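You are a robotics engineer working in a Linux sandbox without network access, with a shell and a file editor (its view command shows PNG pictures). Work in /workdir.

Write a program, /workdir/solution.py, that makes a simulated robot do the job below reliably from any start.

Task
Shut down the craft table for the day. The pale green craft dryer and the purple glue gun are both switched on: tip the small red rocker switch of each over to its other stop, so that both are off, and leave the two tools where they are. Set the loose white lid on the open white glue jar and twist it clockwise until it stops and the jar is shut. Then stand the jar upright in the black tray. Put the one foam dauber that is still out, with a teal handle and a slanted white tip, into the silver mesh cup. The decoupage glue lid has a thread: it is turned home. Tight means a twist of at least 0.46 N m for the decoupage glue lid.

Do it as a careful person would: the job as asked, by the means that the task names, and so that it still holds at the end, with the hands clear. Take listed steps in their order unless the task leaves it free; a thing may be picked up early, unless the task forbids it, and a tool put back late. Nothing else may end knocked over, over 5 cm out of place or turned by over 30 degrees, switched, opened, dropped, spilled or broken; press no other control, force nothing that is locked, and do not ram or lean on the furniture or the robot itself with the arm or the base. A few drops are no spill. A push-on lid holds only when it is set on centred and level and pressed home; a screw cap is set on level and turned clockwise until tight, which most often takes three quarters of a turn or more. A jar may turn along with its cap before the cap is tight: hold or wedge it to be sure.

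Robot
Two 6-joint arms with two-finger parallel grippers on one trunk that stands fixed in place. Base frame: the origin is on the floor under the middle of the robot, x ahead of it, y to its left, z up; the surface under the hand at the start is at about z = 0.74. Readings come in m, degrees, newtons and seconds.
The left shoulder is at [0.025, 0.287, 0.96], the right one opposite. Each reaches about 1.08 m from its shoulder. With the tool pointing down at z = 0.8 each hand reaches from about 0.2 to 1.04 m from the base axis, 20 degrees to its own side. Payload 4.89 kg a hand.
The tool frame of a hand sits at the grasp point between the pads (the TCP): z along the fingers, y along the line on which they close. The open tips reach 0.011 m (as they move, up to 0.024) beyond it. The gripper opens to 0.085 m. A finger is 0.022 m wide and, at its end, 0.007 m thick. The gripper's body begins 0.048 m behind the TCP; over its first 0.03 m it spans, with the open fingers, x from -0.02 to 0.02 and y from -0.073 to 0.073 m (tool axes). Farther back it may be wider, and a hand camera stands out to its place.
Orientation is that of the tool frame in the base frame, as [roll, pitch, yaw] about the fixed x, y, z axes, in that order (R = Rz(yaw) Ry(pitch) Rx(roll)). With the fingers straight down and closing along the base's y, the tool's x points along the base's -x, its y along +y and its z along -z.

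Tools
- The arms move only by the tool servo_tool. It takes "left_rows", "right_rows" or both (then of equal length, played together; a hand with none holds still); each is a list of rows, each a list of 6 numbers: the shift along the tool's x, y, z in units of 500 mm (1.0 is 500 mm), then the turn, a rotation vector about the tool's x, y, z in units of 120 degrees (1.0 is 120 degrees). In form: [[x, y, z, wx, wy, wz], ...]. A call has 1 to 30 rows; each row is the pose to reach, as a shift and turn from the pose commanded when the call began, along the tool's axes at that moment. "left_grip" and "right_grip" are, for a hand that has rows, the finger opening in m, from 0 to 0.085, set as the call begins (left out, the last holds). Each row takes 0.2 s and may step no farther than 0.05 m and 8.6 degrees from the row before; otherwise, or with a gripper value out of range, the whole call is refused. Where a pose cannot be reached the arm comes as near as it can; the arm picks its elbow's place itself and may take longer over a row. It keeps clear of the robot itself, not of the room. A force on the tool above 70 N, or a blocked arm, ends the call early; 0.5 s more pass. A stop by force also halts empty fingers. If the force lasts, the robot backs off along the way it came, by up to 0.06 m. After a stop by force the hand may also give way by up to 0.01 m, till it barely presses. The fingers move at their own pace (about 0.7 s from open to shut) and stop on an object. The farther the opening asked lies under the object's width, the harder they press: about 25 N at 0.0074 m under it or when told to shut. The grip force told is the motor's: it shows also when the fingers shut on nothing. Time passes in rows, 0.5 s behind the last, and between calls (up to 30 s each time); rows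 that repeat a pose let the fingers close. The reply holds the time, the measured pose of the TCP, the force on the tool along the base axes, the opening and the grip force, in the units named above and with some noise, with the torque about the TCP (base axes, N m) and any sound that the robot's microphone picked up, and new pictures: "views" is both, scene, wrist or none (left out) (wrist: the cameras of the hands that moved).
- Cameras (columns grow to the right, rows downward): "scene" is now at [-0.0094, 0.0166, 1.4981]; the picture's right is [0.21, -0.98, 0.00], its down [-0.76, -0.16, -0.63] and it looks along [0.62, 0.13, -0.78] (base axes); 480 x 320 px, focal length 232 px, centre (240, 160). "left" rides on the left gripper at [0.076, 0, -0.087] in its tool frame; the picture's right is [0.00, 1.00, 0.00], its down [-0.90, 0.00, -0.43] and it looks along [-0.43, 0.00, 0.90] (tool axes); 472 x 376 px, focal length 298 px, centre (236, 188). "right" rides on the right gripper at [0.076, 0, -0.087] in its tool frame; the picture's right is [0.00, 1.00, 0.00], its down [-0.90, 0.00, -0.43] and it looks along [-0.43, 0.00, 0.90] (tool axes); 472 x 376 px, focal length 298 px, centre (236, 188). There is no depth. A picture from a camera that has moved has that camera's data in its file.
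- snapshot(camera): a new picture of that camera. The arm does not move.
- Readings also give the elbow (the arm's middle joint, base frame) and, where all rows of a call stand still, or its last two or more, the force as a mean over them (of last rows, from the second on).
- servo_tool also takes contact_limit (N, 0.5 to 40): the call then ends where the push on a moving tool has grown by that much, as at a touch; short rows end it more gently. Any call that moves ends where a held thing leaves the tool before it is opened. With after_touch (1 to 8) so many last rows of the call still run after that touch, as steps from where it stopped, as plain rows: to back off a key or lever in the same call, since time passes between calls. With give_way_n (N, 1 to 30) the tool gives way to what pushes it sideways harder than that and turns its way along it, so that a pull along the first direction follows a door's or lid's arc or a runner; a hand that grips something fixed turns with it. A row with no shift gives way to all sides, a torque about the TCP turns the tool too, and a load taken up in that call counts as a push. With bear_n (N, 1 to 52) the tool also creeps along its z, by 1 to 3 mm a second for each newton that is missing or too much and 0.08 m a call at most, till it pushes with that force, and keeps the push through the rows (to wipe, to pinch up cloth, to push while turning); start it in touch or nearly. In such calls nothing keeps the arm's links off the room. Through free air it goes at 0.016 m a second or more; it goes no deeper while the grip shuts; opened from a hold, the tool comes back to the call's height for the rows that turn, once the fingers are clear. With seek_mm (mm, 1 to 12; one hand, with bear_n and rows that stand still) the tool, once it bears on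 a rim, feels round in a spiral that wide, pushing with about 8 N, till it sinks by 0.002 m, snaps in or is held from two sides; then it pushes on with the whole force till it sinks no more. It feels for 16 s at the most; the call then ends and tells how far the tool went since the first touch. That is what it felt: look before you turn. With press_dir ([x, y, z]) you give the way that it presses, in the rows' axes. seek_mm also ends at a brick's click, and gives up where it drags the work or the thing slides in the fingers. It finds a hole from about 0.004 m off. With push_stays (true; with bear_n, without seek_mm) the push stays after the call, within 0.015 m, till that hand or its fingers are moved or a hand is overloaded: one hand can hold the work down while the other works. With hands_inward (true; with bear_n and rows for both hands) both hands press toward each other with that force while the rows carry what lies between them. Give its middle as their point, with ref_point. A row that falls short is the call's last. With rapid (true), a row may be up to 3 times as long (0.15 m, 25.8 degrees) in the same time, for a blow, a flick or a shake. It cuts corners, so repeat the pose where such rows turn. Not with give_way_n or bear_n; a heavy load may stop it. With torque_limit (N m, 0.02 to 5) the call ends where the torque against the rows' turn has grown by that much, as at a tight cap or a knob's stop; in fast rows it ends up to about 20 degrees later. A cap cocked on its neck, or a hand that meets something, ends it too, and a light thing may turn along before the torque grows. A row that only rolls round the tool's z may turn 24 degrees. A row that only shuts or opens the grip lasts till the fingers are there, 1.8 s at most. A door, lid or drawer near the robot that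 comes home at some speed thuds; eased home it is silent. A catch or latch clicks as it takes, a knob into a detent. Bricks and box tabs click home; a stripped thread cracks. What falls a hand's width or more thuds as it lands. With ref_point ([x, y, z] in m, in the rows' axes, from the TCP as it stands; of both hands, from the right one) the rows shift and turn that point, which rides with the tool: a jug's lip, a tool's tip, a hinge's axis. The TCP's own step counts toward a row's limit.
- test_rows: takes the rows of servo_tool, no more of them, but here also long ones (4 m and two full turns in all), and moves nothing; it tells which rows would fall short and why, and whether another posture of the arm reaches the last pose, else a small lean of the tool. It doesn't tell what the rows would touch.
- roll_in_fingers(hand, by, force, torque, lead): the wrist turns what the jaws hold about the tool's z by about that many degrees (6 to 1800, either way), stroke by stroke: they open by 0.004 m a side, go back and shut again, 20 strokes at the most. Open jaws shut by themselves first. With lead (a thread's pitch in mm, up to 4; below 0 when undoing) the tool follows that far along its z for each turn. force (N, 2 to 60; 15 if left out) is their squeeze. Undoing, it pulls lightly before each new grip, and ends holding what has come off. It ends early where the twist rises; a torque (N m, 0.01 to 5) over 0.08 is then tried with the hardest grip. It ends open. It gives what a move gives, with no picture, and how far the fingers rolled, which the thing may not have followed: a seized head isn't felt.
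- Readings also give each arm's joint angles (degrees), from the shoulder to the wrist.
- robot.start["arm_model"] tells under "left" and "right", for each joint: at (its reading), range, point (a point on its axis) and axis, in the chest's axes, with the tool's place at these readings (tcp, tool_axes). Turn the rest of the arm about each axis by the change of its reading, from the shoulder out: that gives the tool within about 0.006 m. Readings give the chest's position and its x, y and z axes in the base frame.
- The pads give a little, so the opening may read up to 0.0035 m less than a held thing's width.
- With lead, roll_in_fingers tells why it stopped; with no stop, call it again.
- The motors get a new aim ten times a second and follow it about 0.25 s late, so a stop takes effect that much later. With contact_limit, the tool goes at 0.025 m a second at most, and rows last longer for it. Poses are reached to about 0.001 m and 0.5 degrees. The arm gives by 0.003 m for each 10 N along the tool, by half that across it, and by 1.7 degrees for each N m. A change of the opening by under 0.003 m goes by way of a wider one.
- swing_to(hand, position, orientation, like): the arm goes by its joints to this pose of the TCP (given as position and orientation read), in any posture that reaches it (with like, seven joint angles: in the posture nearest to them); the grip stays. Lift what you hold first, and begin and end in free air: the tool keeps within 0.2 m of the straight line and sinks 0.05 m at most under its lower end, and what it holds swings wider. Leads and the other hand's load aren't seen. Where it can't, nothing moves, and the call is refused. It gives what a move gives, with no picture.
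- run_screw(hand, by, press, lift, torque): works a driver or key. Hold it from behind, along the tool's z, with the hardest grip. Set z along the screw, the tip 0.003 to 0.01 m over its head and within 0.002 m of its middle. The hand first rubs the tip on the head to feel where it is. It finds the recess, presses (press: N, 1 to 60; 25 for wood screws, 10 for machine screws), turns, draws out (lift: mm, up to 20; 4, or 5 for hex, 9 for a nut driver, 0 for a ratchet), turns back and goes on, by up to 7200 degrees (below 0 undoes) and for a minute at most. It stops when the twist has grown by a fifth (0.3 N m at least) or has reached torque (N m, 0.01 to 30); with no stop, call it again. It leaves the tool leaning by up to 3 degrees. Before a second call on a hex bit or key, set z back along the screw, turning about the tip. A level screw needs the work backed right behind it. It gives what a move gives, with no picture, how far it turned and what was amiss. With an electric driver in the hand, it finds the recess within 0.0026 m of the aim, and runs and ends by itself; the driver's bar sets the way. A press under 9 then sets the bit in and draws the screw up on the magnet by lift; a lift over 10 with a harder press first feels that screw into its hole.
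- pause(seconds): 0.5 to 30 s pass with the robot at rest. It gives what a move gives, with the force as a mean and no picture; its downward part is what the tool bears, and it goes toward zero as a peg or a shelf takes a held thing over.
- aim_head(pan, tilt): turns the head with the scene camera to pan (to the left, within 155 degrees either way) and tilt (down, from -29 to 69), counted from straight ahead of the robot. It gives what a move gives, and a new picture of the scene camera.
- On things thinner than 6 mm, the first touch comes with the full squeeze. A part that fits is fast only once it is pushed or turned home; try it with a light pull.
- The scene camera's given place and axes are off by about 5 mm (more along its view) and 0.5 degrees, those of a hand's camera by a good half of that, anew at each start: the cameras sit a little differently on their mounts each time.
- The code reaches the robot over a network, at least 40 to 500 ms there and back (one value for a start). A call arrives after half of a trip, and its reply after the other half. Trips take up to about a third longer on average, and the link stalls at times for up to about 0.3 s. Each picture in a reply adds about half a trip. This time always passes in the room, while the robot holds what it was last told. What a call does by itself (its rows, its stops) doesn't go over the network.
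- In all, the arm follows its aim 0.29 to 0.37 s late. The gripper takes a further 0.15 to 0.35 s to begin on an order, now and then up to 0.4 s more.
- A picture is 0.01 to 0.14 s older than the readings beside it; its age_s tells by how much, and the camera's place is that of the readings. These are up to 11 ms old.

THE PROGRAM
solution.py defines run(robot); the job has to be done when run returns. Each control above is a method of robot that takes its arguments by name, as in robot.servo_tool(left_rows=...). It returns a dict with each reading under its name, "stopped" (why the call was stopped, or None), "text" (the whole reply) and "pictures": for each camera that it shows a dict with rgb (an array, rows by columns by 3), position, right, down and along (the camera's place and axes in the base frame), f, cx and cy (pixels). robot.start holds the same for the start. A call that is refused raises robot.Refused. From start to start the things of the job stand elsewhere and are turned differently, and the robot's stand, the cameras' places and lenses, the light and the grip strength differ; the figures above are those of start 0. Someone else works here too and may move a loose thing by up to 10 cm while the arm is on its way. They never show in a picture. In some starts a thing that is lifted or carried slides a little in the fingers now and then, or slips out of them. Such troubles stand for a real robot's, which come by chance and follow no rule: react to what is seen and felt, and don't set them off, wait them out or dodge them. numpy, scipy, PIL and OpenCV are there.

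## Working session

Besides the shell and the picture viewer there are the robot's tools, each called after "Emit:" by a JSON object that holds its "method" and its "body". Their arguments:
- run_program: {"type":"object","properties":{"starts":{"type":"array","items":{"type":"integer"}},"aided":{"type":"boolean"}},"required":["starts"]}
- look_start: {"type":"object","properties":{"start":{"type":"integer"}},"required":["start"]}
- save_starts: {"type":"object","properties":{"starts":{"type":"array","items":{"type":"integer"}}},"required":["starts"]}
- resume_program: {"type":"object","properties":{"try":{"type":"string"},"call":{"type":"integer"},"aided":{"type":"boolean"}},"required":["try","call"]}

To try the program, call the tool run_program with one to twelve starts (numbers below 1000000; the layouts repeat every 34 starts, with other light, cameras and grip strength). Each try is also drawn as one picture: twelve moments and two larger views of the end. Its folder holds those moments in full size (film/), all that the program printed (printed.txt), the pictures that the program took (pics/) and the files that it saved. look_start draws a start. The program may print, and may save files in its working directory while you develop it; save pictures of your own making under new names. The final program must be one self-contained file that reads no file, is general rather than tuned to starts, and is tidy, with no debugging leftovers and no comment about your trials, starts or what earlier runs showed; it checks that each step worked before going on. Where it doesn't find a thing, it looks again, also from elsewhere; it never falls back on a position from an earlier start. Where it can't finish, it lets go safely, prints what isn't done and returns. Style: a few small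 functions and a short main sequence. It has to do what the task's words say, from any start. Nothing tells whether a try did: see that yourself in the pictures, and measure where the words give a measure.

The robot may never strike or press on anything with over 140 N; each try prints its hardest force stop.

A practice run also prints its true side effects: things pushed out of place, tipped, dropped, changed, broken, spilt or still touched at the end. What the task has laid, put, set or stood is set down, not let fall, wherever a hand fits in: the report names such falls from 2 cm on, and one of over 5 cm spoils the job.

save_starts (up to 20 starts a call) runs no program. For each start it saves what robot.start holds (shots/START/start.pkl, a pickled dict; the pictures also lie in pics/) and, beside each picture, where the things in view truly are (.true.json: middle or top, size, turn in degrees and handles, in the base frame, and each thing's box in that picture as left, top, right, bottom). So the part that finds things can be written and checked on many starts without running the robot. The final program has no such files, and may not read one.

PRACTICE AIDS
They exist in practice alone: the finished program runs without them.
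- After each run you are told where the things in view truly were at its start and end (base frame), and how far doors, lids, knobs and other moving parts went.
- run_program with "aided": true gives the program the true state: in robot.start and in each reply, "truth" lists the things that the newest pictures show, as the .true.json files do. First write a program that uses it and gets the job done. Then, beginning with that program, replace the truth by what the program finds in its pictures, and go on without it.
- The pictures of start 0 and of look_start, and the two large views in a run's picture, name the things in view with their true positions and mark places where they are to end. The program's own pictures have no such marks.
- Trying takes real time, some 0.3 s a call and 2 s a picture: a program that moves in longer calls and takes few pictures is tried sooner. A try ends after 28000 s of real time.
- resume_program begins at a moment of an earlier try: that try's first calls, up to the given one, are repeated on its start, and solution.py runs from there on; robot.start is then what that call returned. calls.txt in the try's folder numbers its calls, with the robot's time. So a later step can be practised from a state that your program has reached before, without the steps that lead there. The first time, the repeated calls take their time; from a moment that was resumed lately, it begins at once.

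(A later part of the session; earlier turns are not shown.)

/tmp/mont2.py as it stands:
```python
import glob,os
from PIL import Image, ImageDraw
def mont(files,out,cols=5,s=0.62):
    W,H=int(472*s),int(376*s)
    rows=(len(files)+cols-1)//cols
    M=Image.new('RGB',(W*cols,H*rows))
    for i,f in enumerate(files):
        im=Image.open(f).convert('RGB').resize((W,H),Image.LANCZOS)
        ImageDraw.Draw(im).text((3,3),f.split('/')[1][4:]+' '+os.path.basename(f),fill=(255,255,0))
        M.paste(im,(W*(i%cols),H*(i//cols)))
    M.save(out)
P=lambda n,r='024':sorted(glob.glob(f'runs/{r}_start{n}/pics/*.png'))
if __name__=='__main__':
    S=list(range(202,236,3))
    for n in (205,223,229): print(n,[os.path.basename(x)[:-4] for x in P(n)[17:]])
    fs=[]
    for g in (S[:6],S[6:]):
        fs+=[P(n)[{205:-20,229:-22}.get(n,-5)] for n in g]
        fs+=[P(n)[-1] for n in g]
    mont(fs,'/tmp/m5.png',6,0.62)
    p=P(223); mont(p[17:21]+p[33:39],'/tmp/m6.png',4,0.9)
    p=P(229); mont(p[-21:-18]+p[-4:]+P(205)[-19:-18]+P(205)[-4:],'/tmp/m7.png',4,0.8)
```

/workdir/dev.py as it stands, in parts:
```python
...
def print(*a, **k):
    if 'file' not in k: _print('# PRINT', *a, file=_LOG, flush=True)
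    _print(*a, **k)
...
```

View /tmp/m9.png

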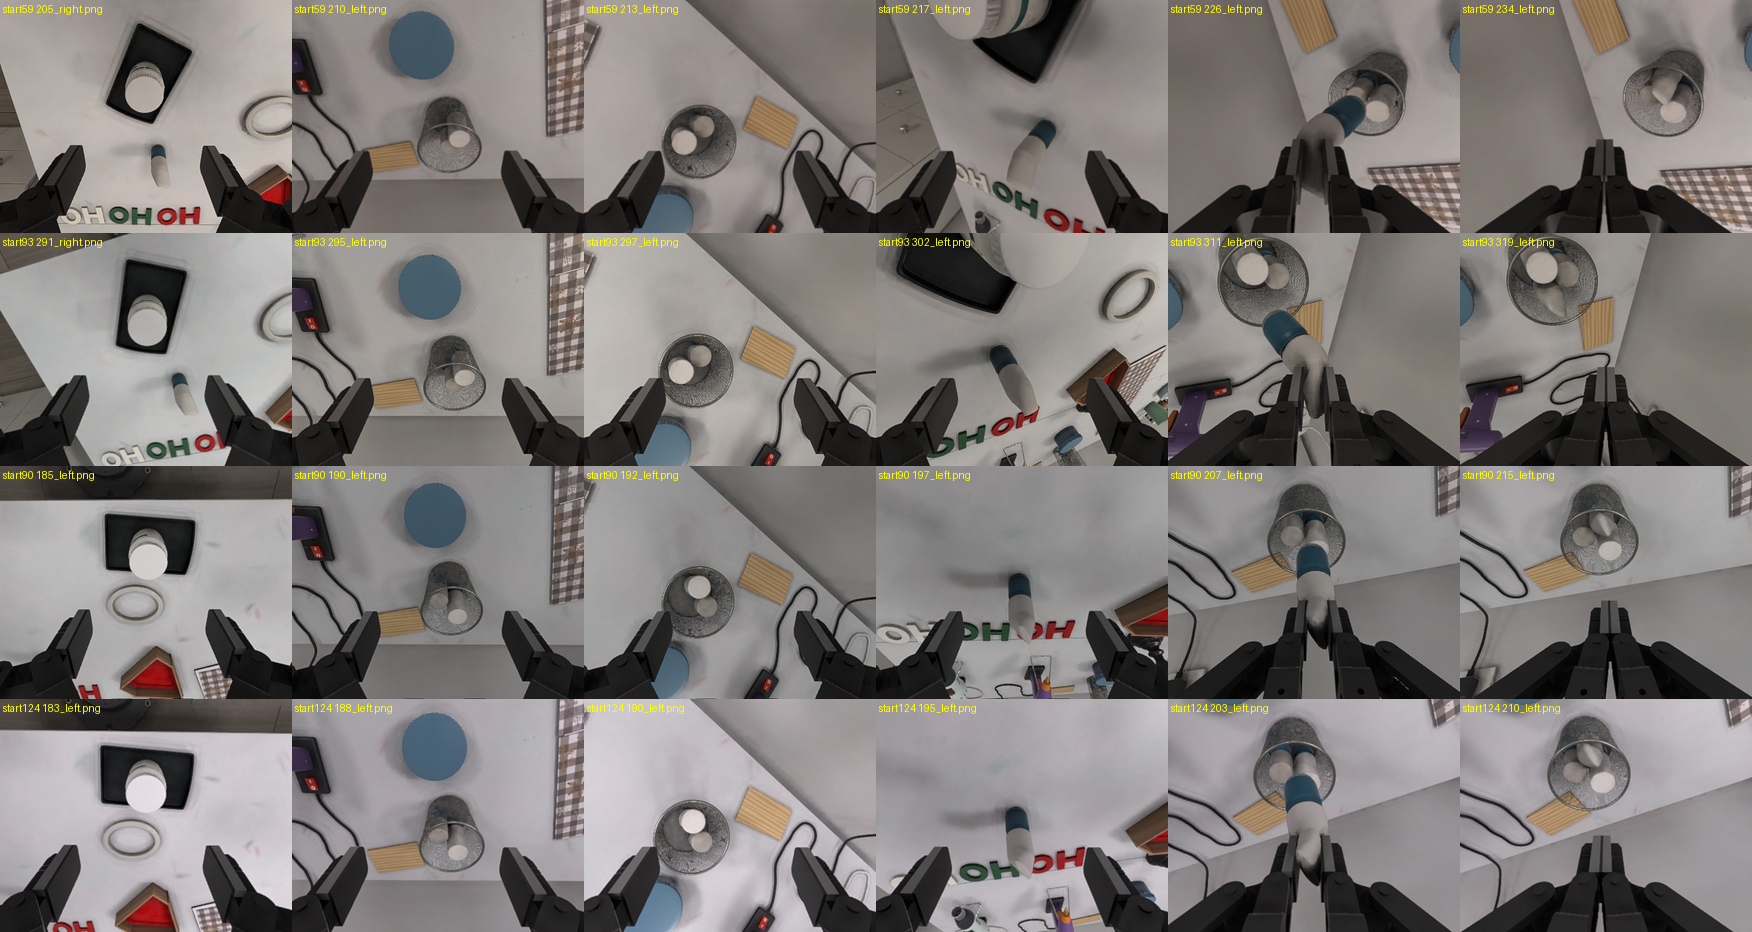

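Emit:
{"method": "run_program", "body": {"starts": [306,309,311,314,317,320,323,326,329,331,333,336]}}

```text
start 306: the program ran to its end; ended at 403 s after 168 calls; force stops 0; side effects: none; picture: runs/026_start306/film.png
truly, at the start (base frame, m): craft dryer switch middle [0.946, -0.226, 0.801], turned to 10.0 degrees (shut -10.0, open 10.0); glue gun switch middle [1.019, -0.005, 0.753], turned to 10.0 degrees (shut -10.0, open 10.0); decoupage glue jar middle [0.677, -0.19, 0.788], turned -31.0 degrees; black drip tray top [0.344, -0.127, 0.743], turned -135.0 degrees; chisel foam dauber middle [0.599, -0.122, 0.76], turned -133.0 degrees; mesh pen cup middle [0.868, 0.239, 0.792], turned -90.0 degrees; house-shaped wooden box middle [0.693, 0.211, 0.758], turned -130.0 degrees; red house plaque middle [0.689, 0.207, 0.749], turned -130.0 degrees; masking tape roll middle [0.47, 0.15, 0.746], turned -90.0 degrees; black candle holder middle [0.787, 0.22, 0.799], turned -90.0 degrees; chisel foam dauber head middle [0.602, -0.12, 0.803]; round foam dauber head middle [0.852, 0.228, 0.804]; decoupage glue lid middle [0.66, -0.02, 0.747], turned -90.0 degrees; short foam dauber head middle [0.867, 0.258, 0.793]; red h letter middle [0.76, 0.015, 0.743], turned -86.0 degrees; white o letter middle [0.764, -0.301, 0.743], turned -94.0 degrees
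truly, at the end (base frame, m): glue gun switch middle [1.019, -0.005, 0.753], turned to -10.0 degrees (shut -10.0, open 10.0); decoupage glue jar middle [0.345, -0.125, 0.792], turned -31.0 degrees; black drip tray top [0.344, -0.127, 0.743], turned -135.0 degrees; chisel foam dauber middle [0.889, 0.229, 0.764], turned -166.0 degrees; mesh pen cup middle [0.87, 0.236, 0.792], turned -92.0 degrees; decoupage glue lid middle [0.345, -0.125, 0.836], turned -80.0 degrees
truly, parts that move: craft dryer switch turns from -10 (shut) to 10 (open) degrees: 10 at the start, -10 to 10 on the way, -10 at the end; glue gun switch turns from -10 (shut) to 10 (open) degrees: 10 at the start, -10 to 10 on the way, -10 at the end; glue stick in the gun slides from 0 (shut) to 48 (open) mm: 0 at the start, 0 to 0 on the way, 0 at the end; glue gun trigger turns from 0 (shut) to 16 (open) degrees: -0 at the start, -0 to -0 on the way, -0 at the end
All done.

start 309: the program ran to its end; ended at 380 s after 179 calls; force stops 0; side effects: none; picture: runs/026_start309/film.png
truly, at the start (base frame, m): craft dryer switch middle [0.896, -0.276, 0.801], turned to 10.0 degrees (shut -10.0, open 10.0); glue gun switch middle [0.969, -0.055, 0.753], turned to 10.0 degrees (shut -10.0, open 10.0); decoupage glue jar middle [0.607, -0.24, 0.788], turned -98.0 degrees; black drip tray top [0.345, -0.133, 0.743], turned 25.0 degrees; chisel foam dauber middle [0.496, -0.001, 0.76], turned -16.0 degrees; mesh pen cup middle [0.818, 0.189, 0.792], turned -90.0 degrees; chisel foam dauber head middle [0.493, 0.0, 0.803]; house-shaped wooden box middle [0.643, 0.161, 0.758], turned -130.0 degrees; red house plaque middle [0.639, 0.157, 0.749], turned -130.0 degrees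; black candle holder middle [0.738, 0.17, 0.799], turned -90.0 degrees; white o letter middle [0.714, -0.351, 0.743], turned -94.0 degrees; masking tape roll middle [0.42, 0.1, 0.746], turned -90.0 degrees; white h letter middle [0.71, -0.291, 0.743], turned -87.0 degrees; round foam dauber head middle [0.802, 0.178, 0.804]; short foam dauber head middle [0.817, 0.208, 0.793]; green o letter middle [0.71, -0.223, 0.743], turned -84.0 degrees
truly, at the end (base frame, m): craft dryer switch middle [0.896, -0.276, 0.801], turned to -10.0 degrees (shut -10.0, open 10.0); glue gun switch middle [0.969, -0.055, 0.753], turned to -10.0 degrees (shut -10.0, open 10.0); decoupage glue jar middle [0.343, -0.134, 0.792], turned -102.0 degrees; black drip tray top [0.345, -0.133, 0.743], turned 25.0 degrees; chisel foam dauber middle [0.834, 0.176, 0.764], turned -53.0 degrees; mesh pen cup middle [0.82, 0.187, 0.792], turned -91.0 degrees; decoupage glue lid middle [0.343, -0.134, 0.836], turned -88.0 degrees
truly, parts that move: craft dryer switch turns from -10 (shut) to 10 (open) degrees: 10 at the start, -10 to 10 on the way, -10 at the end; glue gun switch turns from -10 (shut) to 10 (open) degrees: 10 at the start, -10 to 10 on the way, -10 at the end; glue gun trigger turns from 0 (shut) to 16 (open) degrees: -0 at the start, -0 to -0 on the way, -0 at the end; glue stick in the gun slides from 0 (shut) to 48 (open) mm: 0 at the start, 0 to 0 on the way, 0 at the end
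All done.

start 311: the program ran to its end; ended at 607 s after 234 calls; force stops 2, the hardest at 86 N; side effects: black tray was pushed out of place; picture: runs/026_start311/film.png
truly, at the start (base frame, m): craft dryer switch middle [0.896, -0.276, 0.801], turned to 10.0 degrees (shut -10.0, open 10.0); glue gun switch middle [0.969, -0.055, 0.753], turned to 10.0 degrees (shut -10.0, open 10.0); decoupage glue jar middle [0.554, -0.231, 0.788], turned -63.0 degrees; black drip tray top [0.361, -0.079, 0.743], turned 7.0 degrees; chisel foam dauber middle [0.502, -0.37, 0.76], turned 168.0 degrees; mesh pen cup middle [0.818, 0.189, 0.792], turned -90.0 degrees; chisel foam dauber head middle [0.505, -0.371, 0.803]; white o letter middle [0.714, -0.351, 0.743], turned -94.0 degrees; house-shaped wooden box middle [0.643, 0.161, 0.758], turned -130.0 degrees; red house plaque middle [0.639, 0.157, 0.749], turned -130.0 degrees; black candle holder middle [0.737, 0.17, 0.799], turned -90.0 degrees; white h letter middle [0.71, -0.291, 0.743], turned -87.0 degrees; masking tape roll middle [0.42, 0.1, 0.746], turned -90.0 degrees; decoupage glue lid middle [0.61, -0.07, 0.747], turned -90.0 degrees; round foam dauber head middle [0.802, 0.178, 0.804]; green o letter middle [0.71, -0.223, 0.743], turned -84.0 degrees
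truly, at the end (base frame, m): glue gun switch middle [0.969, -0.055, 0.753], turned to -10.0 degrees (shut -10.0, open 10.0); decoupage glue jar middle [0.289, -0.053, 0.792], turned -64.0 degrees; chisel foam dauber middle [0.839, 0.177, 0.764], turned -115.0 degrees; mesh pen cup middle [0.821, 0.184, 0.792], turned -96.0 degrees
truly, parts that move: craft dryer switch turns from -10 (shut) to 10 (open) degrees: 10 at the start, -10 to 10 on the way, -10 at the end; glue gun switch turns from -10 (shut) to 10 (open) degrees: 10 at the start, -10 to 10 on the way, -10 at the end; glue gun trigger turns from 0 (shut) to 16 (open) degrees: -0 at the start, -0 to -0 on the way, -0 at the end; glue stick in the gun slides from 0 (shut) to 48 (open) mm: 0 at the start, 0 to 0 on the way, 0 at the end
Setback: the tray is not where it was
Setback: stopped in row 2 (right hand): the force on the tool passed its limit at 86 N (the readings are from after the stop); the commanded pose is now the measured one
Setback: stopped in row 2 (right hand): the force on the tool passed its limit at 82 N (the readings are from after the stop); the commanded pose is now the measured one
All done.

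start 314: the program ran to its end; ended at 415 s after 171 calls; force stops 0; side effects: none; picture: runs/026_start314/film.png
truly, at the start (base frame, m): craft dryer switch middle [0.946, -0.226, 0.801], turned to 10.0 degrees (shut -10.0, open 10.0); glue gun switch middle [1.019, -0.005, 0.753], turned to 10.0 degrees (shut -10.0, open 10.0); decoupage glue jar middle [0.529, -0.075, 0.788], turned 83.0 degrees; black drip tray top [0.352, -0.136, 0.743], turned 39.0 degrees; chisel foam dauber middle [0.538, -0.311, 0.76], turned 53.0 degrees; mesh pen cup middle [0.868, 0.239, 0.792], turned -90.0 degrees; chisel foam dauber head middle [0.536, -0.314, 0.803]; masking tape roll middle [0.47, 0.15, 0.746], turned -90.0 degrees; house-shaped wooden box middle [0.693, 0.211, 0.758], turned -130.0 degrees; red house plaque middle [0.689, 0.207, 0.749], turned -130.0 degrees; black candle holder middle [0.787, 0.22, 0.799], turned -90.0 degrees; decoupage glue lid middle [0.66, -0.02, 0.747], turned -90.0 degrees; round foam dauber head middle [0.852, 0.228, 0.804]
truly, at the end (base frame, m): glue gun switch middle [1.019, -0.005, 0.753], turned to -10.0 degrees (shut -10.0, open 10.0); decoupage glue jar middle [0.352, -0.138, 0.792], turned 79.0 degrees; black drip tray top [0.352, -0.136, 0.743], turned 39.0 degrees; chisel foam dauber middle [0.891, 0.234, 0.764], turned -11.0 degrees; mesh pen cup middle [0.872, 0.239, 0.792], turned -89.0 degrees; decoupage glue lid middle [0.352, -0.138, 0.836], turned -84.0 degrees
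truly, parts that move: craft dryer switch turns from -10 (shut) to 10 (open) degrees: 10 at the start, -10 to 10 on the way, -10 at the end; glue gun switch turns from -10 (shut) to 10 (open) degrees: 10 at the start, -10 to 10 on the way, -10 at the end; glue stick in the gun slides from 0 (shut) to 48 (open) mm: 0 at the start, 0 to 0 on the way, 0 at the end; glue gun trigger turns from 0 (shut) to 16 (open) degrees: -0 at the start, -0 to -0 on the way, -0 at the end
All done.

start 317: the program ran to its end; ended at 385 s after 179 calls; force stops 0; side effects: none; picture: runs/026_start317/film.png
truly, at the start (base frame, m): craft dryer switch middle [0.896, -0.176, 0.801], turned to 10.0 degrees (shut -10.0, open 10.0); glue gun switch middle [0.969, 0.045, 0.753], turned to 10.0 degrees (shut -10.0, open 10.0); decoupage glue jar middle [0.489, -0.054, 0.788], turned 105.0 degrees; black drip tray top [0.341, -0.073, 0.743], turned -62.0 degrees; chisel foam dauber middle [0.585, -0.162, 0.76], turned 81.0 degrees; mesh pen cup middle [0.818, 0.289, 0.792], turned -90.0 degrees; chisel foam dauber head middle [0.584, -0.166, 0.803]; house-shaped wooden box middle [0.643, 0.261, 0.758], turned -130.0 degrees; masking tape roll middle [0.42, 0.2, 0.746], turned -90.0 degrees; red house plaque middle [0.639, 0.257, 0.749], turned -130.0 degrees; black candle holder middle [0.738, 0.27, 0.799], turned -90.0 degrees; decoupage glue lid middle [0.61, 0.03, 0.747], turned -90.0 degrees; round foam dauber head middle [0.802, 0.278, 0.804]; red h letter middle [0.71, 0.065, 0.743], turned -86.0 degrees
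truly, at the end (base frame, m): glue gun switch middle [0.969, 0.045, 0.753], turned to -10.0 degrees (shut -10.0, open 10.0); decoupage glue jar middle [0.338, -0.072, 0.792], turned 94.0 degrees; chisel foam dauber middle [0.837, 0.274, 0.764], turned 40.0 degrees; mesh pen cup middle [0.822, 0.287, 0.792], turned -90.0 degrees; masking tape roll middle [0.42, 0.2, 0.746], turned -90.0 degrees; decoupage glue lid middle [0.338, -0.072, 0.836], turned -92.0 degrees
truly, parts that move: craft dryer switch turns from -10 (shut) to 10 (open) degrees: 10 at the start, -10 to 10 on the way, -10 at the end; glue gun switch turns from -10 (shut) to 10 (open) degrees: 10 at the start, -10 to 10 on the way, -10 at the end; glue stick in the gun slides from 0 (shut) to 48 (open) mm: 0 at the start, 0 to 0 on the way, 0 at the end; glue gun trigger turns from 0 (shut) to 16 (open) degrees: -0 at the start, -0 to -0 on the way, -0 at the end
All done.

start 320: the program ran to its end; ended at 415 s after 176 calls; force stops 0; side effects: none; picture: runs/026_start320/film.png
truly, at the start (base frame, m): craft dryer switch middle [0.896, -0.276, 0.801], turned to 10.0 degrees (shut -10.0, open 10.0); glue gun switch middle [0.969, -0.055, 0.753], turned to 10.0 degrees (shut -10.0, open 10.0); decoupage glue jar middle [0.535, -0.09, 0.788], turned 25.0 degrees; black drip tray top [0.326, -0.17, 0.743], turned 146.0 degrees; chisel foam dauber middle [0.497, -0.378, 0.76], turned -60.0 degrees; mesh pen cup middle [0.818, 0.189, 0.792], turned -90.0 degrees; chisel foam dauber head middle [0.495, -0.375, 0.803]; house-shaped wooden box middle [0.643, 0.161, 0.758], turned -130.0 degrees; red house plaque middle [0.639, 0.157, 0.749], turned -130.0 degrees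; black candle holder middle [0.738, 0.17, 0.799], turned -90.0 degrees; masking tape roll middle [0.42, 0.1, 0.746], turned -90.0 degrees; decoupage glue lid middle [0.61, -0.07, 0.747], turned -90.0 degrees; round foam dauber head middle [0.802, 0.178, 0.804]; white o letter middle [0.714, -0.351, 0.743], turned -94.0 degrees; white h letter middle [0.71, -0.291, 0.743], turned -87.0 degrees; red h letter middle [0.71, -0.035, 0.743], turned -86.0 degrees
truly, at the end (base frame, m): glue gun switch middle [0.969, -0.055, 0.753], turned to -10.0 degrees (shut -10.0, open 10.0); decoupage glue jar middle [0.326, -0.166, 0.792], turned 25.0 degrees; black drip tray top [0.326, -0.17, 0.743], turned 146.0 degrees; chisel foam dauber middle [0.838, 0.181, 0.764], turned 9.0 degrees; mesh pen cup middle [0.82, 0.189, 0.792], turned -89.0 degrees; decoupage glue lid middle [0.326, -0.166, 0.836], turned -81.0 degrees; black drip tray middle [0.327, -0.169, 0.748], turned 146.0 degrees
truly, parts that move: craft dryer switch turns from -10 (shut) to 10 (open) degrees: 10 at the start, -10 to 10 on the way, -10 at the end; glue gun switch turns from -10 (shut) to 10 (open) degrees: 10 at the start, -10 to 10 on the way, -10 at the end; glue gun trigger turns from 0 (shut) to 16 (open) degrees: -0 at the start, -0 to -0 on the way, -0 at the end; glue stick in the gun slides from 0 (shut) to 48 (open) mm: 0 at the start, 0 to 0 on the way, 0 at the end
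All done.

start 323: the program ran to its end; ended at 589 s after 280 calls; force stops 0; side effects: none; picture: runs/026_start323/film.png
truly, at the start (base frame, m): craft dryer switch middle [0.896, -0.176, 0.801], turned to 10.0 degrees (shut -10.0, open 10.0); decoupage glue jar middle [0.505, -0.019, 0.788], turned -98.0 degrees; black drip tray top [0.332, -0.009, 0.743], turned -69.0 degrees; chisel foam dauber middle [0.514, -0.22, 0.76], turned -26.0 degrees; mesh pen cup middle [0.818, 0.289, 0.792], turned -90.0 degrees; chisel foam dauber head middle [0.511, -0.218, 0.803]; black candle holder middle [0.738, 0.27, 0.799], turned -90.0 degrees; round foam dauber head middle [0.802, 0.278, 0.804]; house-shaped wooden box middle [0.643, 0.261, 0.758], turned -130.0 degrees; red house plaque middle [0.639, 0.257, 0.749], turned -130.0 degrees; short foam dauber head middle [0.817, 0.308, 0.793]; white h letter middle [0.71, -0.191, 0.743], turned -87.0 degrees; white o letter middle [0.714, -0.251, 0.743], turned -94.0 degrees; green o letter middle [0.71, -0.123, 0.743], turned -84.0 degrees; masking tape roll middle [0.42, 0.2, 0.746], turned -90.0 degrees; decoupage glue lid middle [0.61, 0.03, 0.747], turned -90.0 degrees
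truly, at the end (base frame, m): craft dryer switch middle [0.896, -0.176, 0.801], turned to -10.0 degrees (shut -10.0, open 10.0); glue gun switch middle [0.969, 0.045, 0.753], turned to -10.0 degrees (shut -10.0, open 10.0); decoupage glue jar middle [0.328, -0.008, 0.792], turned -101.0 degrees; chisel foam dauber middle [0.836, 0.27, 0.764], turned -62.0 degrees; mesh pen cup middle [0.82, 0.284, 0.792], turned -95.0 degrees; masking tape roll middle [0.42, 0.2, 0.746], turned -90.0 degrees
truly, parts that move: craft dryer switch turns from -10 (shut) to 10 (open) degrees: 10 at the start, -10 to 10 on the way, -10 at the end; glue gun switch turns from -10 (shut) to 10 (open) degrees: 10 at the start, -10 to 10 on the way, -10 at the end; glue stick in the gun slides from 0 (shut) to 48 (open) mm: 0 at the start, 0 to 0 on the way, 0 at the end; glue gun trigger turns from 0 (shut) to 16 (open) degrees: -0 at the start, -0 to -0 on the way, -0 at the end
Setback: the lid does not go on
All done.

start 326: the program ran to its end; ended at 375 s after 172 calls; force stops 0; side effects: none; picture: runs/026_start326/film.png
truly, at the start (base frame, m): craft dryer switch middle [0.896, -0.176, 0.801], turned to 10.0 degrees (shut -10.0, open 10.0); decoupage glue jar middle [0.535, 0.007, 0.788], turned 15.0 degrees; black drip tray top [0.323, -0.101, 0.743], turned -6.0 degrees; chisel foam dauber middle [0.491, -0.132, 0.76], turned -148.0 degrees; mesh pen cup middle [0.818, 0.289, 0.792], turned -90.0 degrees; black candle holder middle [0.738, 0.27, 0.799], turned -90.0 degrees; round foam dauber head middle [0.802, 0.278, 0.804]; house-shaped wooden box middle [0.643, 0.261, 0.758], turned -130.0 degrees; short foam dauber head middle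 [0.817, 0.308, 0.793]; red house plaque middle [0.639, 0.257, 0.749], turned -130.0 degrees; chisel foam dauber head middle [0.494, -0.13, 0.803]; short foam dauber middle [0.817, 0.308, 0.758], turned -90.0 degrees; long gingham paper middle [0.739, 0.468, 0.745]; paste tub lid middle [0.907, 0.25, 0.779], turned 60.0 degrees; masking tape roll middle [0.42, 0.2, 0.746], turned -90.0 degrees; blue paste tub middle [0.907, 0.25, 0.761], turned 60.0 degrees
truly, at the end (base frame, m): craft dryer switch middle [0.896, -0.176, 0.801], turned to -10.0 degrees (shut -10.0, open 10.0); glue gun switch middle [0.969, 0.045, 0.753], turned to -10.0 degrees (shut -10.0, open 10.0); decoupage glue jar middle [0.321, -0.104, 0.792], turned 14.0 degrees; black drip tray top [0.323, -0.101, 0.743], turned -6.0 degrees; chisel foam dauber middle [0.837, 0.279, 0.764], turned -178.0 degrees; mesh pen cup middle [0.82, 0.287, 0.792], turned -90.0 degrees; decoupage glue lid middle [0.321, -0.104, 0.836], turned -82.0 degrees; masking tape roll middle [0.42, 0.2, 0.746], turned -90.0 degrees
truly, parts that move: craft dryer switch turns from -10 (shut) to 10 (open) degrees: 10 at the start, -10 to 10 on the way, -10 at the end; glue gun switch turns from -10 (shut) to 10 (open) degrees: 10 at the start, -10 to 10 on the way, -10 at the end; glue stick in the gun slides from 0 (shut) to 48 (open) mm: 0 at the start, 0 to 0 on the way, 0 at the end; glue gun trigger turns from 0 (shut) to 16 (open) degrees: -0 at the start, -0 to -0 on the way, -0 at the end
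All done.

start 329: the program ran to its end; ended at 399 s after 181 calls; force stops 0; side effects: none; picture: runs/026_start329/film.png
truly, at the start (base frame, m): craft dryer switch middle [0.896, -0.176, 0.801], turned to 10.0 degrees (shut -10.0, open 10.0); glue gun switch middle [0.969, 0.045, 0.753], turned to 10.0 degrees (shut -10.0, open 10.0); decoupage glue jar middle [0.479, -0.203, 0.788], turned -145.0 degrees; black drip tray top [0.295, -0.038, 0.743], turned 143.0 degrees; chisel foam dauber middle [0.632, -0.256, 0.76], turned -115.0 degrees; mesh pen cup middle [0.818, 0.289, 0.792], turned -90.0 degrees; chisel foam dauber head middle [0.634, -0.253, 0.803]; black candle holder middle [0.738, 0.27, 0.799], turned -90.0 degrees; house-shaped wooden box middle [0.643, 0.261, 0.758], turned -130.0 degrees; red house plaque middle [0.639, 0.257, 0.749], turned -130.0 degrees; plywood gift tag middle [0.881, -0.605, 0.952], turned -88.0 degrees; white o letter middle [0.714, -0.251, 0.743], turned -94.0 degrees; round foam dauber head middle [0.802, 0.278, 0.804]; decoupage glue lid middle [0.61, 0.03, 0.747], turned -90.0 degrees; masking tape roll middle [0.42, 0.2, 0.746], turned -90.0 degrees; white h letter middle [0.71, -0.191, 0.743], turned -87.0 degrees
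truly, at the end (base frame, m): glue gun switch middle [0.969, 0.045, 0.753], turned to -10.0 degrees (shut -10.0, open 10.0); decoupage glue jar middle [0.3, -0.036, 0.792], turned -153.0 degrees; mesh pen cup middle [0.82, 0.286, 0.792], turned -93.0 degrees; masking tape roll middle [0.42, 0.2, 0.746], turned -90.0 degrees
truly, parts that move: craft dryer switch turns from -10 (shut) to 10 (open) degrees: 10 at the start, -10 to 10 on the way, -10 at the end; glue gun switch turns from -10 (shut) to 10 (open) degrees: 10 at the start, -10 to 10 on the way, -10 at the end; glue stick in the gun slides from 0 (shut) to 48 (open) mm: 0 at the start, 0 to 0 on the way, 0 at the end; glue gun trigger turns from 0 (shut) to 16 (open) degrees: -0 at the start, -0 to -0 on the way, -0 at the end
All done.

start 331: the program ran to its end; ended at 427 s after 193 calls; force stops 0; side effects: none; picture: runs/026_start331/film.png
truly, at the start (base frame, m): craft dryer switch middle [0.896, -0.226, 0.801], turned to 10.0 degrees (shut -10.0, open 10.0); decoupage glue jar middle [0.546, -0.2, 0.788], turned -132.0 degrees; black drip tray top [0.341, -0.1, 0.743], turned 65.0 degrees; chisel foam dauber middle [0.499, -0.075, 0.76], turned -148.0 degrees; mesh pen cup middle [1.038, 0.237, 0.792], turned -174.0 degrees; black candle holder middle [0.738, 0.22, 0.799], turned -90.0 degrees; house-shaped wooden box middle [0.643, 0.211, 0.758], turned -130.0 degrees; red house plaque middle [0.639, 0.207, 0.749], turned -130.0 degrees; white o letter middle [0.714, -0.301, 0.743], turned -94.0 degrees; white h letter middle [0.71, -0.241, 0.743], turned -87.0 degrees; long gingham paper middle [0.739, 0.418, 0.745]; paste tub lid middle [0.907, 0.2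, 0.779], turned 60.0 degrees; chisel foam dauber head middle [0.502, -0.073, 0.803]; green o letter middle [0.71, -0.173, 0.743], turned -84.0 degrees; blue paste tub middle [0.907, 0.2, 0.761], turned 60.0 degrees; red h letter middle [0.71, 0.015, 0.743], turned -86.0 degrees
truly, at the end (base frame, m): decoupage glue jar middle [0.341, -0.106, 0.792], turned -132.0 degrees; black drip tray top [0.341, -0.1, 0.743], turned 65.0 degrees; chisel foam dauber middle [1.034, 0.215, 0.764], turned -77.0 degrees; mesh pen cup middle [1.037, 0.236, 0.792], turned -176.0 degrees; decoupage glue lid middle [0.341, -0.106, 0.836], turned -80.0 degrees; masking tape roll middle [0.42, 0.15, 0.746], turned -90.0 degrees
truly, parts that move: craft dryer switch turns from -10 (shut) to 10 (open) degrees: 10 at the start, -10 to 10 on the way, -10 at the end; glue gun trigger turns from 0 (shut) to 16 (open) degrees: -0 at the start, -0 to -0 on the way, -0 at the end; glue gun switch turns from -10 (shut) to 10 (open) degrees: 10 at the start, -10 to 10 on the way, -10 at the end; glue stick in the gun slides from 0 (shut) to 48 (open) mm: 0 at the start, 0 to 0 on the way, 0 at the end
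All done.

start 333: the program ran to its end; ended at 377 s after 179 calls; force stops 0; side effects: none; picture: runs/026_start333/film.png
truly, at the start (base frame, m): craft dryer switch middle [0.946, -0.226, 0.801], turned to 10.0 degrees (shut -10.0, open 10.0); glue gun switch middle [1.019, -0.005, 0.753], turned to 10.0 degrees (shut -10.0, open 10.0); decoupage glue jar middle [0.516, 0.014, 0.788], turned -97.0 degrees; black drip tray top [0.367, -0.101, 0.743], turned 122.0 degrees; chisel foam dauber middle [0.566, -0.297, 0.76], turned 69.0 degrees; mesh pen cup middle [0.868, 0.239, 0.792], turned -90.0 degrees; chisel foam dauber head middle [0.564, -0.3, 0.803]; house-shaped wooden box middle [0.693, 0.211, 0.758], turned -130.0 degrees; red house plaque middle [0.689, 0.207, 0.749], turned -130.0 degrees; masking tape roll middle [0.47, 0.15, 0.746], turned -90.0 degrees; black candle holder middle [0.788, 0.22, 0.799], turned -90.0 degrees; round foam dauber head middle [0.852, 0.228, 0.804]; black drip tray middle [0.368, -0.1, 0.748], turned 122.0 degrees
truly, at the end (base frame, m): glue gun switch middle [1.019, -0.005, 0.753], turned to -10.0 degrees (shut -10.0, open 10.0); decoupage glue jar middle [0.367, -0.098, 0.792], turned -103.0 degrees; black drip tray top [0.367, -0.101, 0.743], turned 122.0 degrees; chisel foam dauber middle [0.885, 0.221, 0.764], turned 31.0 degrees; mesh pen cup middle [0.871, 0.237, 0.792], turned -91.0 degrees; decoupage glue lid middle [0.367, -0.098, 0.836], turned -87.0 degrees
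truly, parts that move: craft dryer switch turns from -10 (shut) to 10 (open) degrees: 10 at the start, -10 to 10 on the way, -10 at the end; glue gun switch turns from -10 (shut) to 10 (open) degrees: 10 at the start, -10 to 10 on the way, -10 at the end; glue gun trigger turns from 0 (shut) to 16 (open) degrees: -0 at the start, -0 to -0 on the way, -0 at the end; glue stick in the gun slides from 0 (shut) to 48 (open) mm: 0 at the start, 0 to 0 on the way, 0 at the end
All done.

start 336: the program ran to its end; ended at 406 s after 177 calls; force stops 0; side effects: none; picture: runs/026_start336/film.png
truly, at the start (base frame, m): craft dryer switch middle [0.946, -0.226, 0.801], turned to 10.0 degrees (shut -10.0, open 10.0); glue gun switch middle [1.019, -0.005, 0.753], turned to 10.0 degrees (shut -10.0, open 10.0); decoupage glue jar middle [0.529, -0.253, 0.788], turned 174.0 degrees; black drip tray top [0.399, -0.023, 0.743], turned -120.0 degrees; chisel foam dauber middle [0.673, -0.221, 0.76], turned -169.0 degrees; mesh pen cup middle [0.868, 0.239, 0.792], turned -90.0 degrees; chisel foam dauber head middle [0.677, -0.221, 0.803]; white o letter middle [0.764, -0.301, 0.743], turned -94.0 degrees; masking tape roll middle [0.47, 0.15, 0.746], turned -90.0 degrees; white h letter middle [0.76, -0.241, 0.743], turned -87.0 degrees; house-shaped wooden box middle [0.693, 0.211, 0.758], turned -130.0 degrees; red house plaque middle [0.689, 0.207, 0.749], turned -130.0 degrees; green o letter middle [0.76, -0.173, 0.743], turned -84.0 degrees; black candle holder middle [0.787, 0.22, 0.799], turned -90.0 degrees; green h letter middle [0.764, -0.113, 0.743], turned -92.0 degrees
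truly, at the end (base frame, m): glue gun switch middle [1.019, -0.005, 0.753], turned to -10.0 degrees (shut -10.0, open 10.0); decoupage glue jar middle [0.395, -0.024, 0.792], turned 174.0 degrees; chisel foam dauber middle [0.885, 0.22, 0.764], turned 156.0 degrees; mesh pen cup middle [0.869, 0.234, 0.792], turned -95.0 degrees
truly, parts that move: craft dryer switch turns from -10 (shut) to 10 (open) degrees: 10 at the start, -10 to 10 on the way, -10 at the end; glue gun switch turns from -10 (shut) to 10 (open) degrees: 10 at the start, -10 to 10 on the way, -10 at the end; glue gun trigger turns from 0 (shut) to 16 (open) degrees: -0 at the start, -0 to -0 on the way, -0 at the end; glue stick in the gun slides from 0 (shut) to 48 (open) mm: 0 at the start, 0 to 0 on the way, 0 at the end
All done.
```

```bash
cd /workdir; cp final.py final_run026.py; python3 - <<'E'
import sys,os; sys.path.insert(0,'/tmp')
from mont2 import *
p=P(311,'026'); print([os.path.basename(x)[:-4] for x in p[17:]])
p=P(323,'026'); print([os.path.basename(x)[:-4] for x in p[17:]])
E
awk 'NR>=160 && NR<=236' runs/026_start311/calls.txt | awk '{printf "%s:%s:%s ",$1,$2,substr($4,1,2)}'; echo; cat dev.py | head -60
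```

```text
['050_right', '062_right', '070_right', '079_right', '086_right', '095_right', '102_right', '112_right', '115_right', '172_right', '175_right', '182_right', '200_left', '203_left', '205_left', '207_left', '209_left', '211_left', '213_left', '218_right', '220_right', '222_right', '224_right', '226_right', '229_right', '231_right', '236_right', '239_right', '244_right', '250_right', '254_left', '257_left', '266_left', '274_left']
['048_right', '059_right', '067_left', '077_left', '084_left', '092_left', '157_left', '159_left', '161_left', '164_left', '166_left', '168_left', '170_left', '176_right', '178_right', '180_right', '183_right', '185_right', '187_right', '189_right', '194_left', '199_left', '208_left', '219_right', '223_right', '277_right', '279_right', '283_right', '290_right', '296_right', '300_left', '303_left', '312_left', '319_left']
160:399.7:se 161:402.1:se 162:404.2:se 163:407.3:se 164:409.0:se 165:410.3:se 166:412.6:se 167:413.9:se 168:416.2:se 169:417.5:se 170:420.2:se 171:421.5:se 172:424.2:se 173:425.6:se 174:428.5:se 175:429.7:se 176:432.4:se 177:433.7:se 178:436.0:se 179:440.7:se 180:442.7:se 181:444.0:se 182:446.3:se 183:447.6:se 184:449.9:se 185:451.2:se 186:453.9:se 187:455.2:se 188:457.9:se 189:459.2:se 190:462.2:se 191:463.5:se 192:466.2:se 193:467.4:se 194:469.8:se 195:474.4:se 196:505.4:se 197:506.7:se 198:510.4:se 199:511.9:se 200:513.2:se 201:520.5:se 202:523.0:se 203:524.7:se 204:528.0:se 205:529.3:se 206:531.0:se 207:533.8:se 208:536.1:se 209:538.4:se 210:539.7:se 211:541.4:se 212:545.1:se 213:549.6:se 214:550.9:se 215:557.0:se 216:558.9:se 217:560.1:se 218:562.0:se 219:565.9:se 220:567.4:se 221:570.9:se 222:572.9:se 223:578.0:se 224:579.5:se 225:580.8:se 226:582.5:se 227:589.4:se 228:591.7:se 229:595.0:se 230:597.2:se 231:599.1:se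 232:600.4:se 233:602.1:se 234:606.6:se 


# ---- dev logging (not part of the final program)
import time as _time
_LOG = open('log.txt', 'w')
np.set_printoptions(precision=4, suppress=True, linewidth=200)
def _log(*a): print(*a, file=_LOG, flush=True)
_n = [0]
_note = Arm.note
def _note2(self, reply, aim):
    r = _note(self, reply, aim)
    if reply['time'] > 0 and reply is not self.robot.start:
        _n[0] += 1
        import sys
        f = sys._getframe(1); names = []
        while f and f.f_code.co_name not in ('attempt', 'run', 'safe'):
            names.append(f.f_code.co_name); f = f.f_back
        heard = [l for l in reply['text'].split('\n') if 'heard' in l]
        _log(_n[0], self.side[0], '<'.join(n for n in names if n not in ('servo', '<lambda>', '_look2', '_move2')), self.position, 'F', self.read('force'), 'Tz', self.read('ft_torque')[2], 'w', self.width, self.read('finger_force'), *heard, (r or '')[:150])
    return r
Arm.note = _note2
_choose = Table.choose
def _choose2(self, *a, **k):
    t = _time.process_time(); b = _choose(self, *a, **k); z = b[2][:, 2]
    e = Rotation.from_matrix(b[2]).as_euler('ZYZ', degrees=True) if z[2] > -.999 else [bearing(-b[2][:, 0]), 180, 0]
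    _log('# choose', b[0].side, b[1], 'yaw/lean/roll', round(e[0]), round(180 - e[1]), round(e[2]), 'cpu', round(_time.process_time() - t, 1)); return b
Table.choose = _choose2
_spot = Table.spot
def _spot2(self, name, *a):
    r = _spot(self, name, *a); _log('# spot', name, self.places.get(name), round(self.yaws.get(name, 0)) or '', 'score', round(float(r), 2)); return r
Table.spot = _spot2
_sc = [0]; _peak = peak
def peak(places, score, least):
    if least != 0.1: _sc[0] = float(score.max())
    return _peak(places, score, least)
_fit = fit_outline
def fit_outline(*a, **k):
    r = _fit(*a, **k); _log('# fit', a[1], r[0], round(r[1], 1), 'moved', (r[0] - a[2])[:2] * 1000); return r
_print = print
def print(*a, **k):
    if 'file' not in k: _print('# PRINT', *a, file=_LOG, flush=True)
    _print(*a, **k)
import warnings; warnings.filterwarnings('ignore', 'Gimbal')
_fr = fit_rocker
def fit_rocker(*a):
    r = _fr(*a); _log('# fit rocker', r); return r
```

View /workdir/runs/026_start311/film.png

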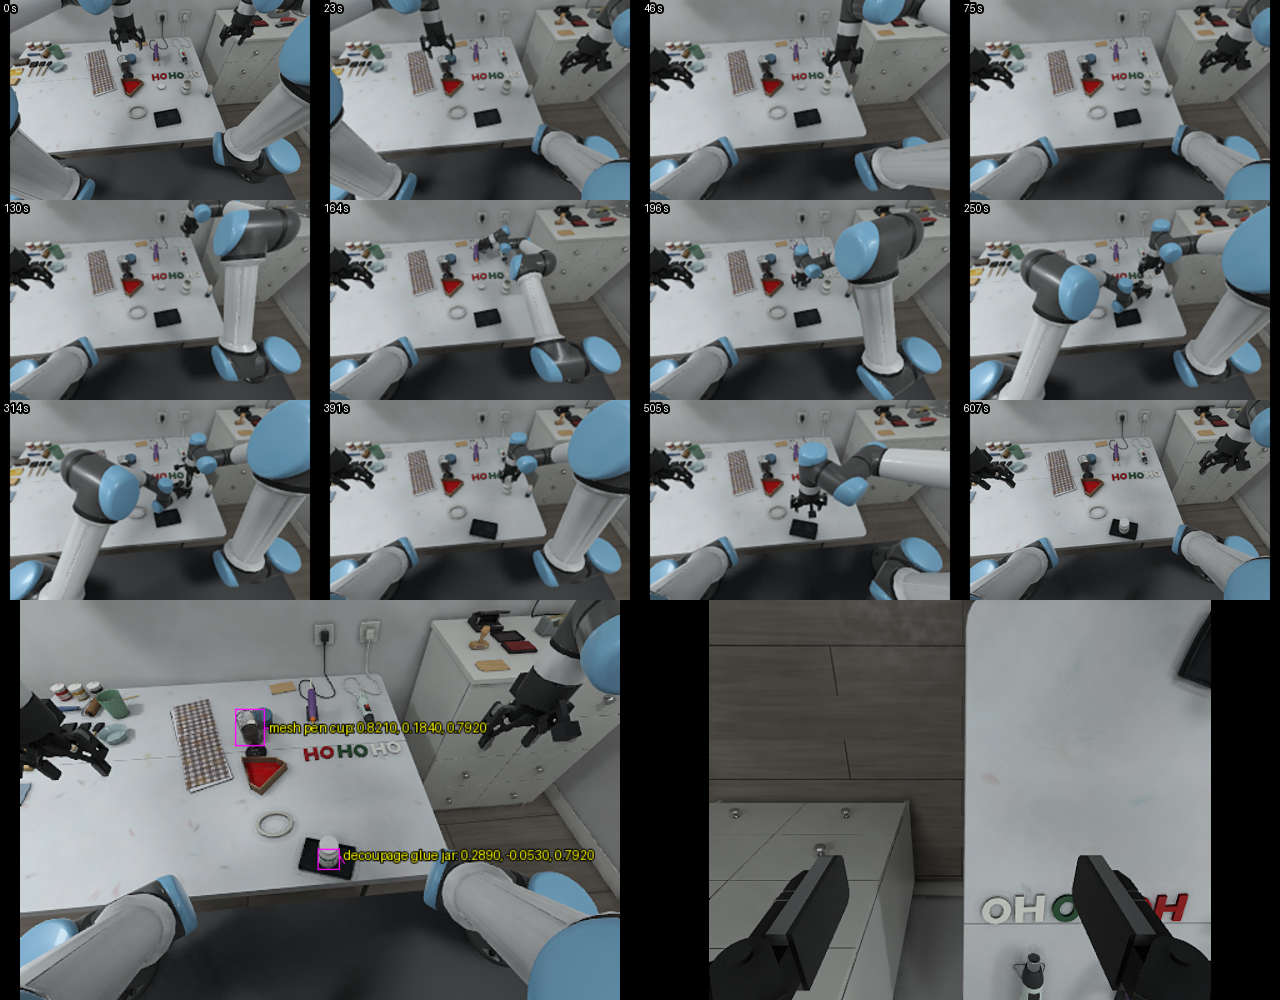

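```bash
cd /workdir; python3 - <<'E'
import sys,os; sys.path.insert(0,'/tmp')
from mont2 import *
d='runs/026_start311/'
fs=[d+f'pics/{x}.png' for x in '112_right 115_right 172_right 175_right 182_right 236_right'.split()]+sorted(glob.glob(d+'film/*.png'))[7:10]
mont(fs,'/tmp/m10.png',3,1.0)
E
awk 'NR>=128 && NR<=160' runs/026_start311/calls.txt | awk '{printf "%s:%s:%s ",$1,$2,substr($4,1,2)}'; for f in 172 175 182; do cat runs/026_start311/pics/${f}_right.json; echo; done
```

```text
128:324.6:se 129:326.1:se 130:329.0:se 131:331.1:se 132:334.2:se 133:336.7:se 134:338.6:se 135:341.3:se 136:345.9:sw 137:348.1:se 138:351.6:se 139:352.9:se 140:356.4:se 141:357.8:se 142:359.1:se 143:366.5:se 144:368.0:se 145:370.4:se 146:372.9:se 147:375.8:se 148:377.1:se 149:379.4:se 150:382.2:se 151:384.4:se 152:385.7:se 153:387.8:se 154:389.3:se 155:391.4:se 156:392.7:se 157:394.8:se 158:396.3:se 159:398.3:se 160:399.7:se {"position": [0.2785, -0.0813, 1.0702], "right": [-0.0, 1.0, -0.0063], "down": [0.9047, 0.0027, 0.4261], "along": [0.426, -0.0057, -0.9046], "f": 298.0, "cx": 236.0, "cy": 188.0, "age_s": 0.042}
{"position": [0.4784, -0.2312, 1.0308], "right": [0.0053, 1.0, 0.003], "down": [0.9025, -0.006, 0.4305], "along": [0.4305, 0.0004, -0.9025], "f": 298.0, "cx": 236.0, "cy": 188.0, "age_s": 0.015}
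{"position": [0.2847, -0.0806, 0.947], "right": [-0.0036, 1.0, -0.0059], "down": [0.9017, 0.0059, 0.4324], "along": [0.4324, -0.0037, -0.9017], "f": 298.0, "cx": 236.0, "cy": 188.0, "age_s": 0.025}
```

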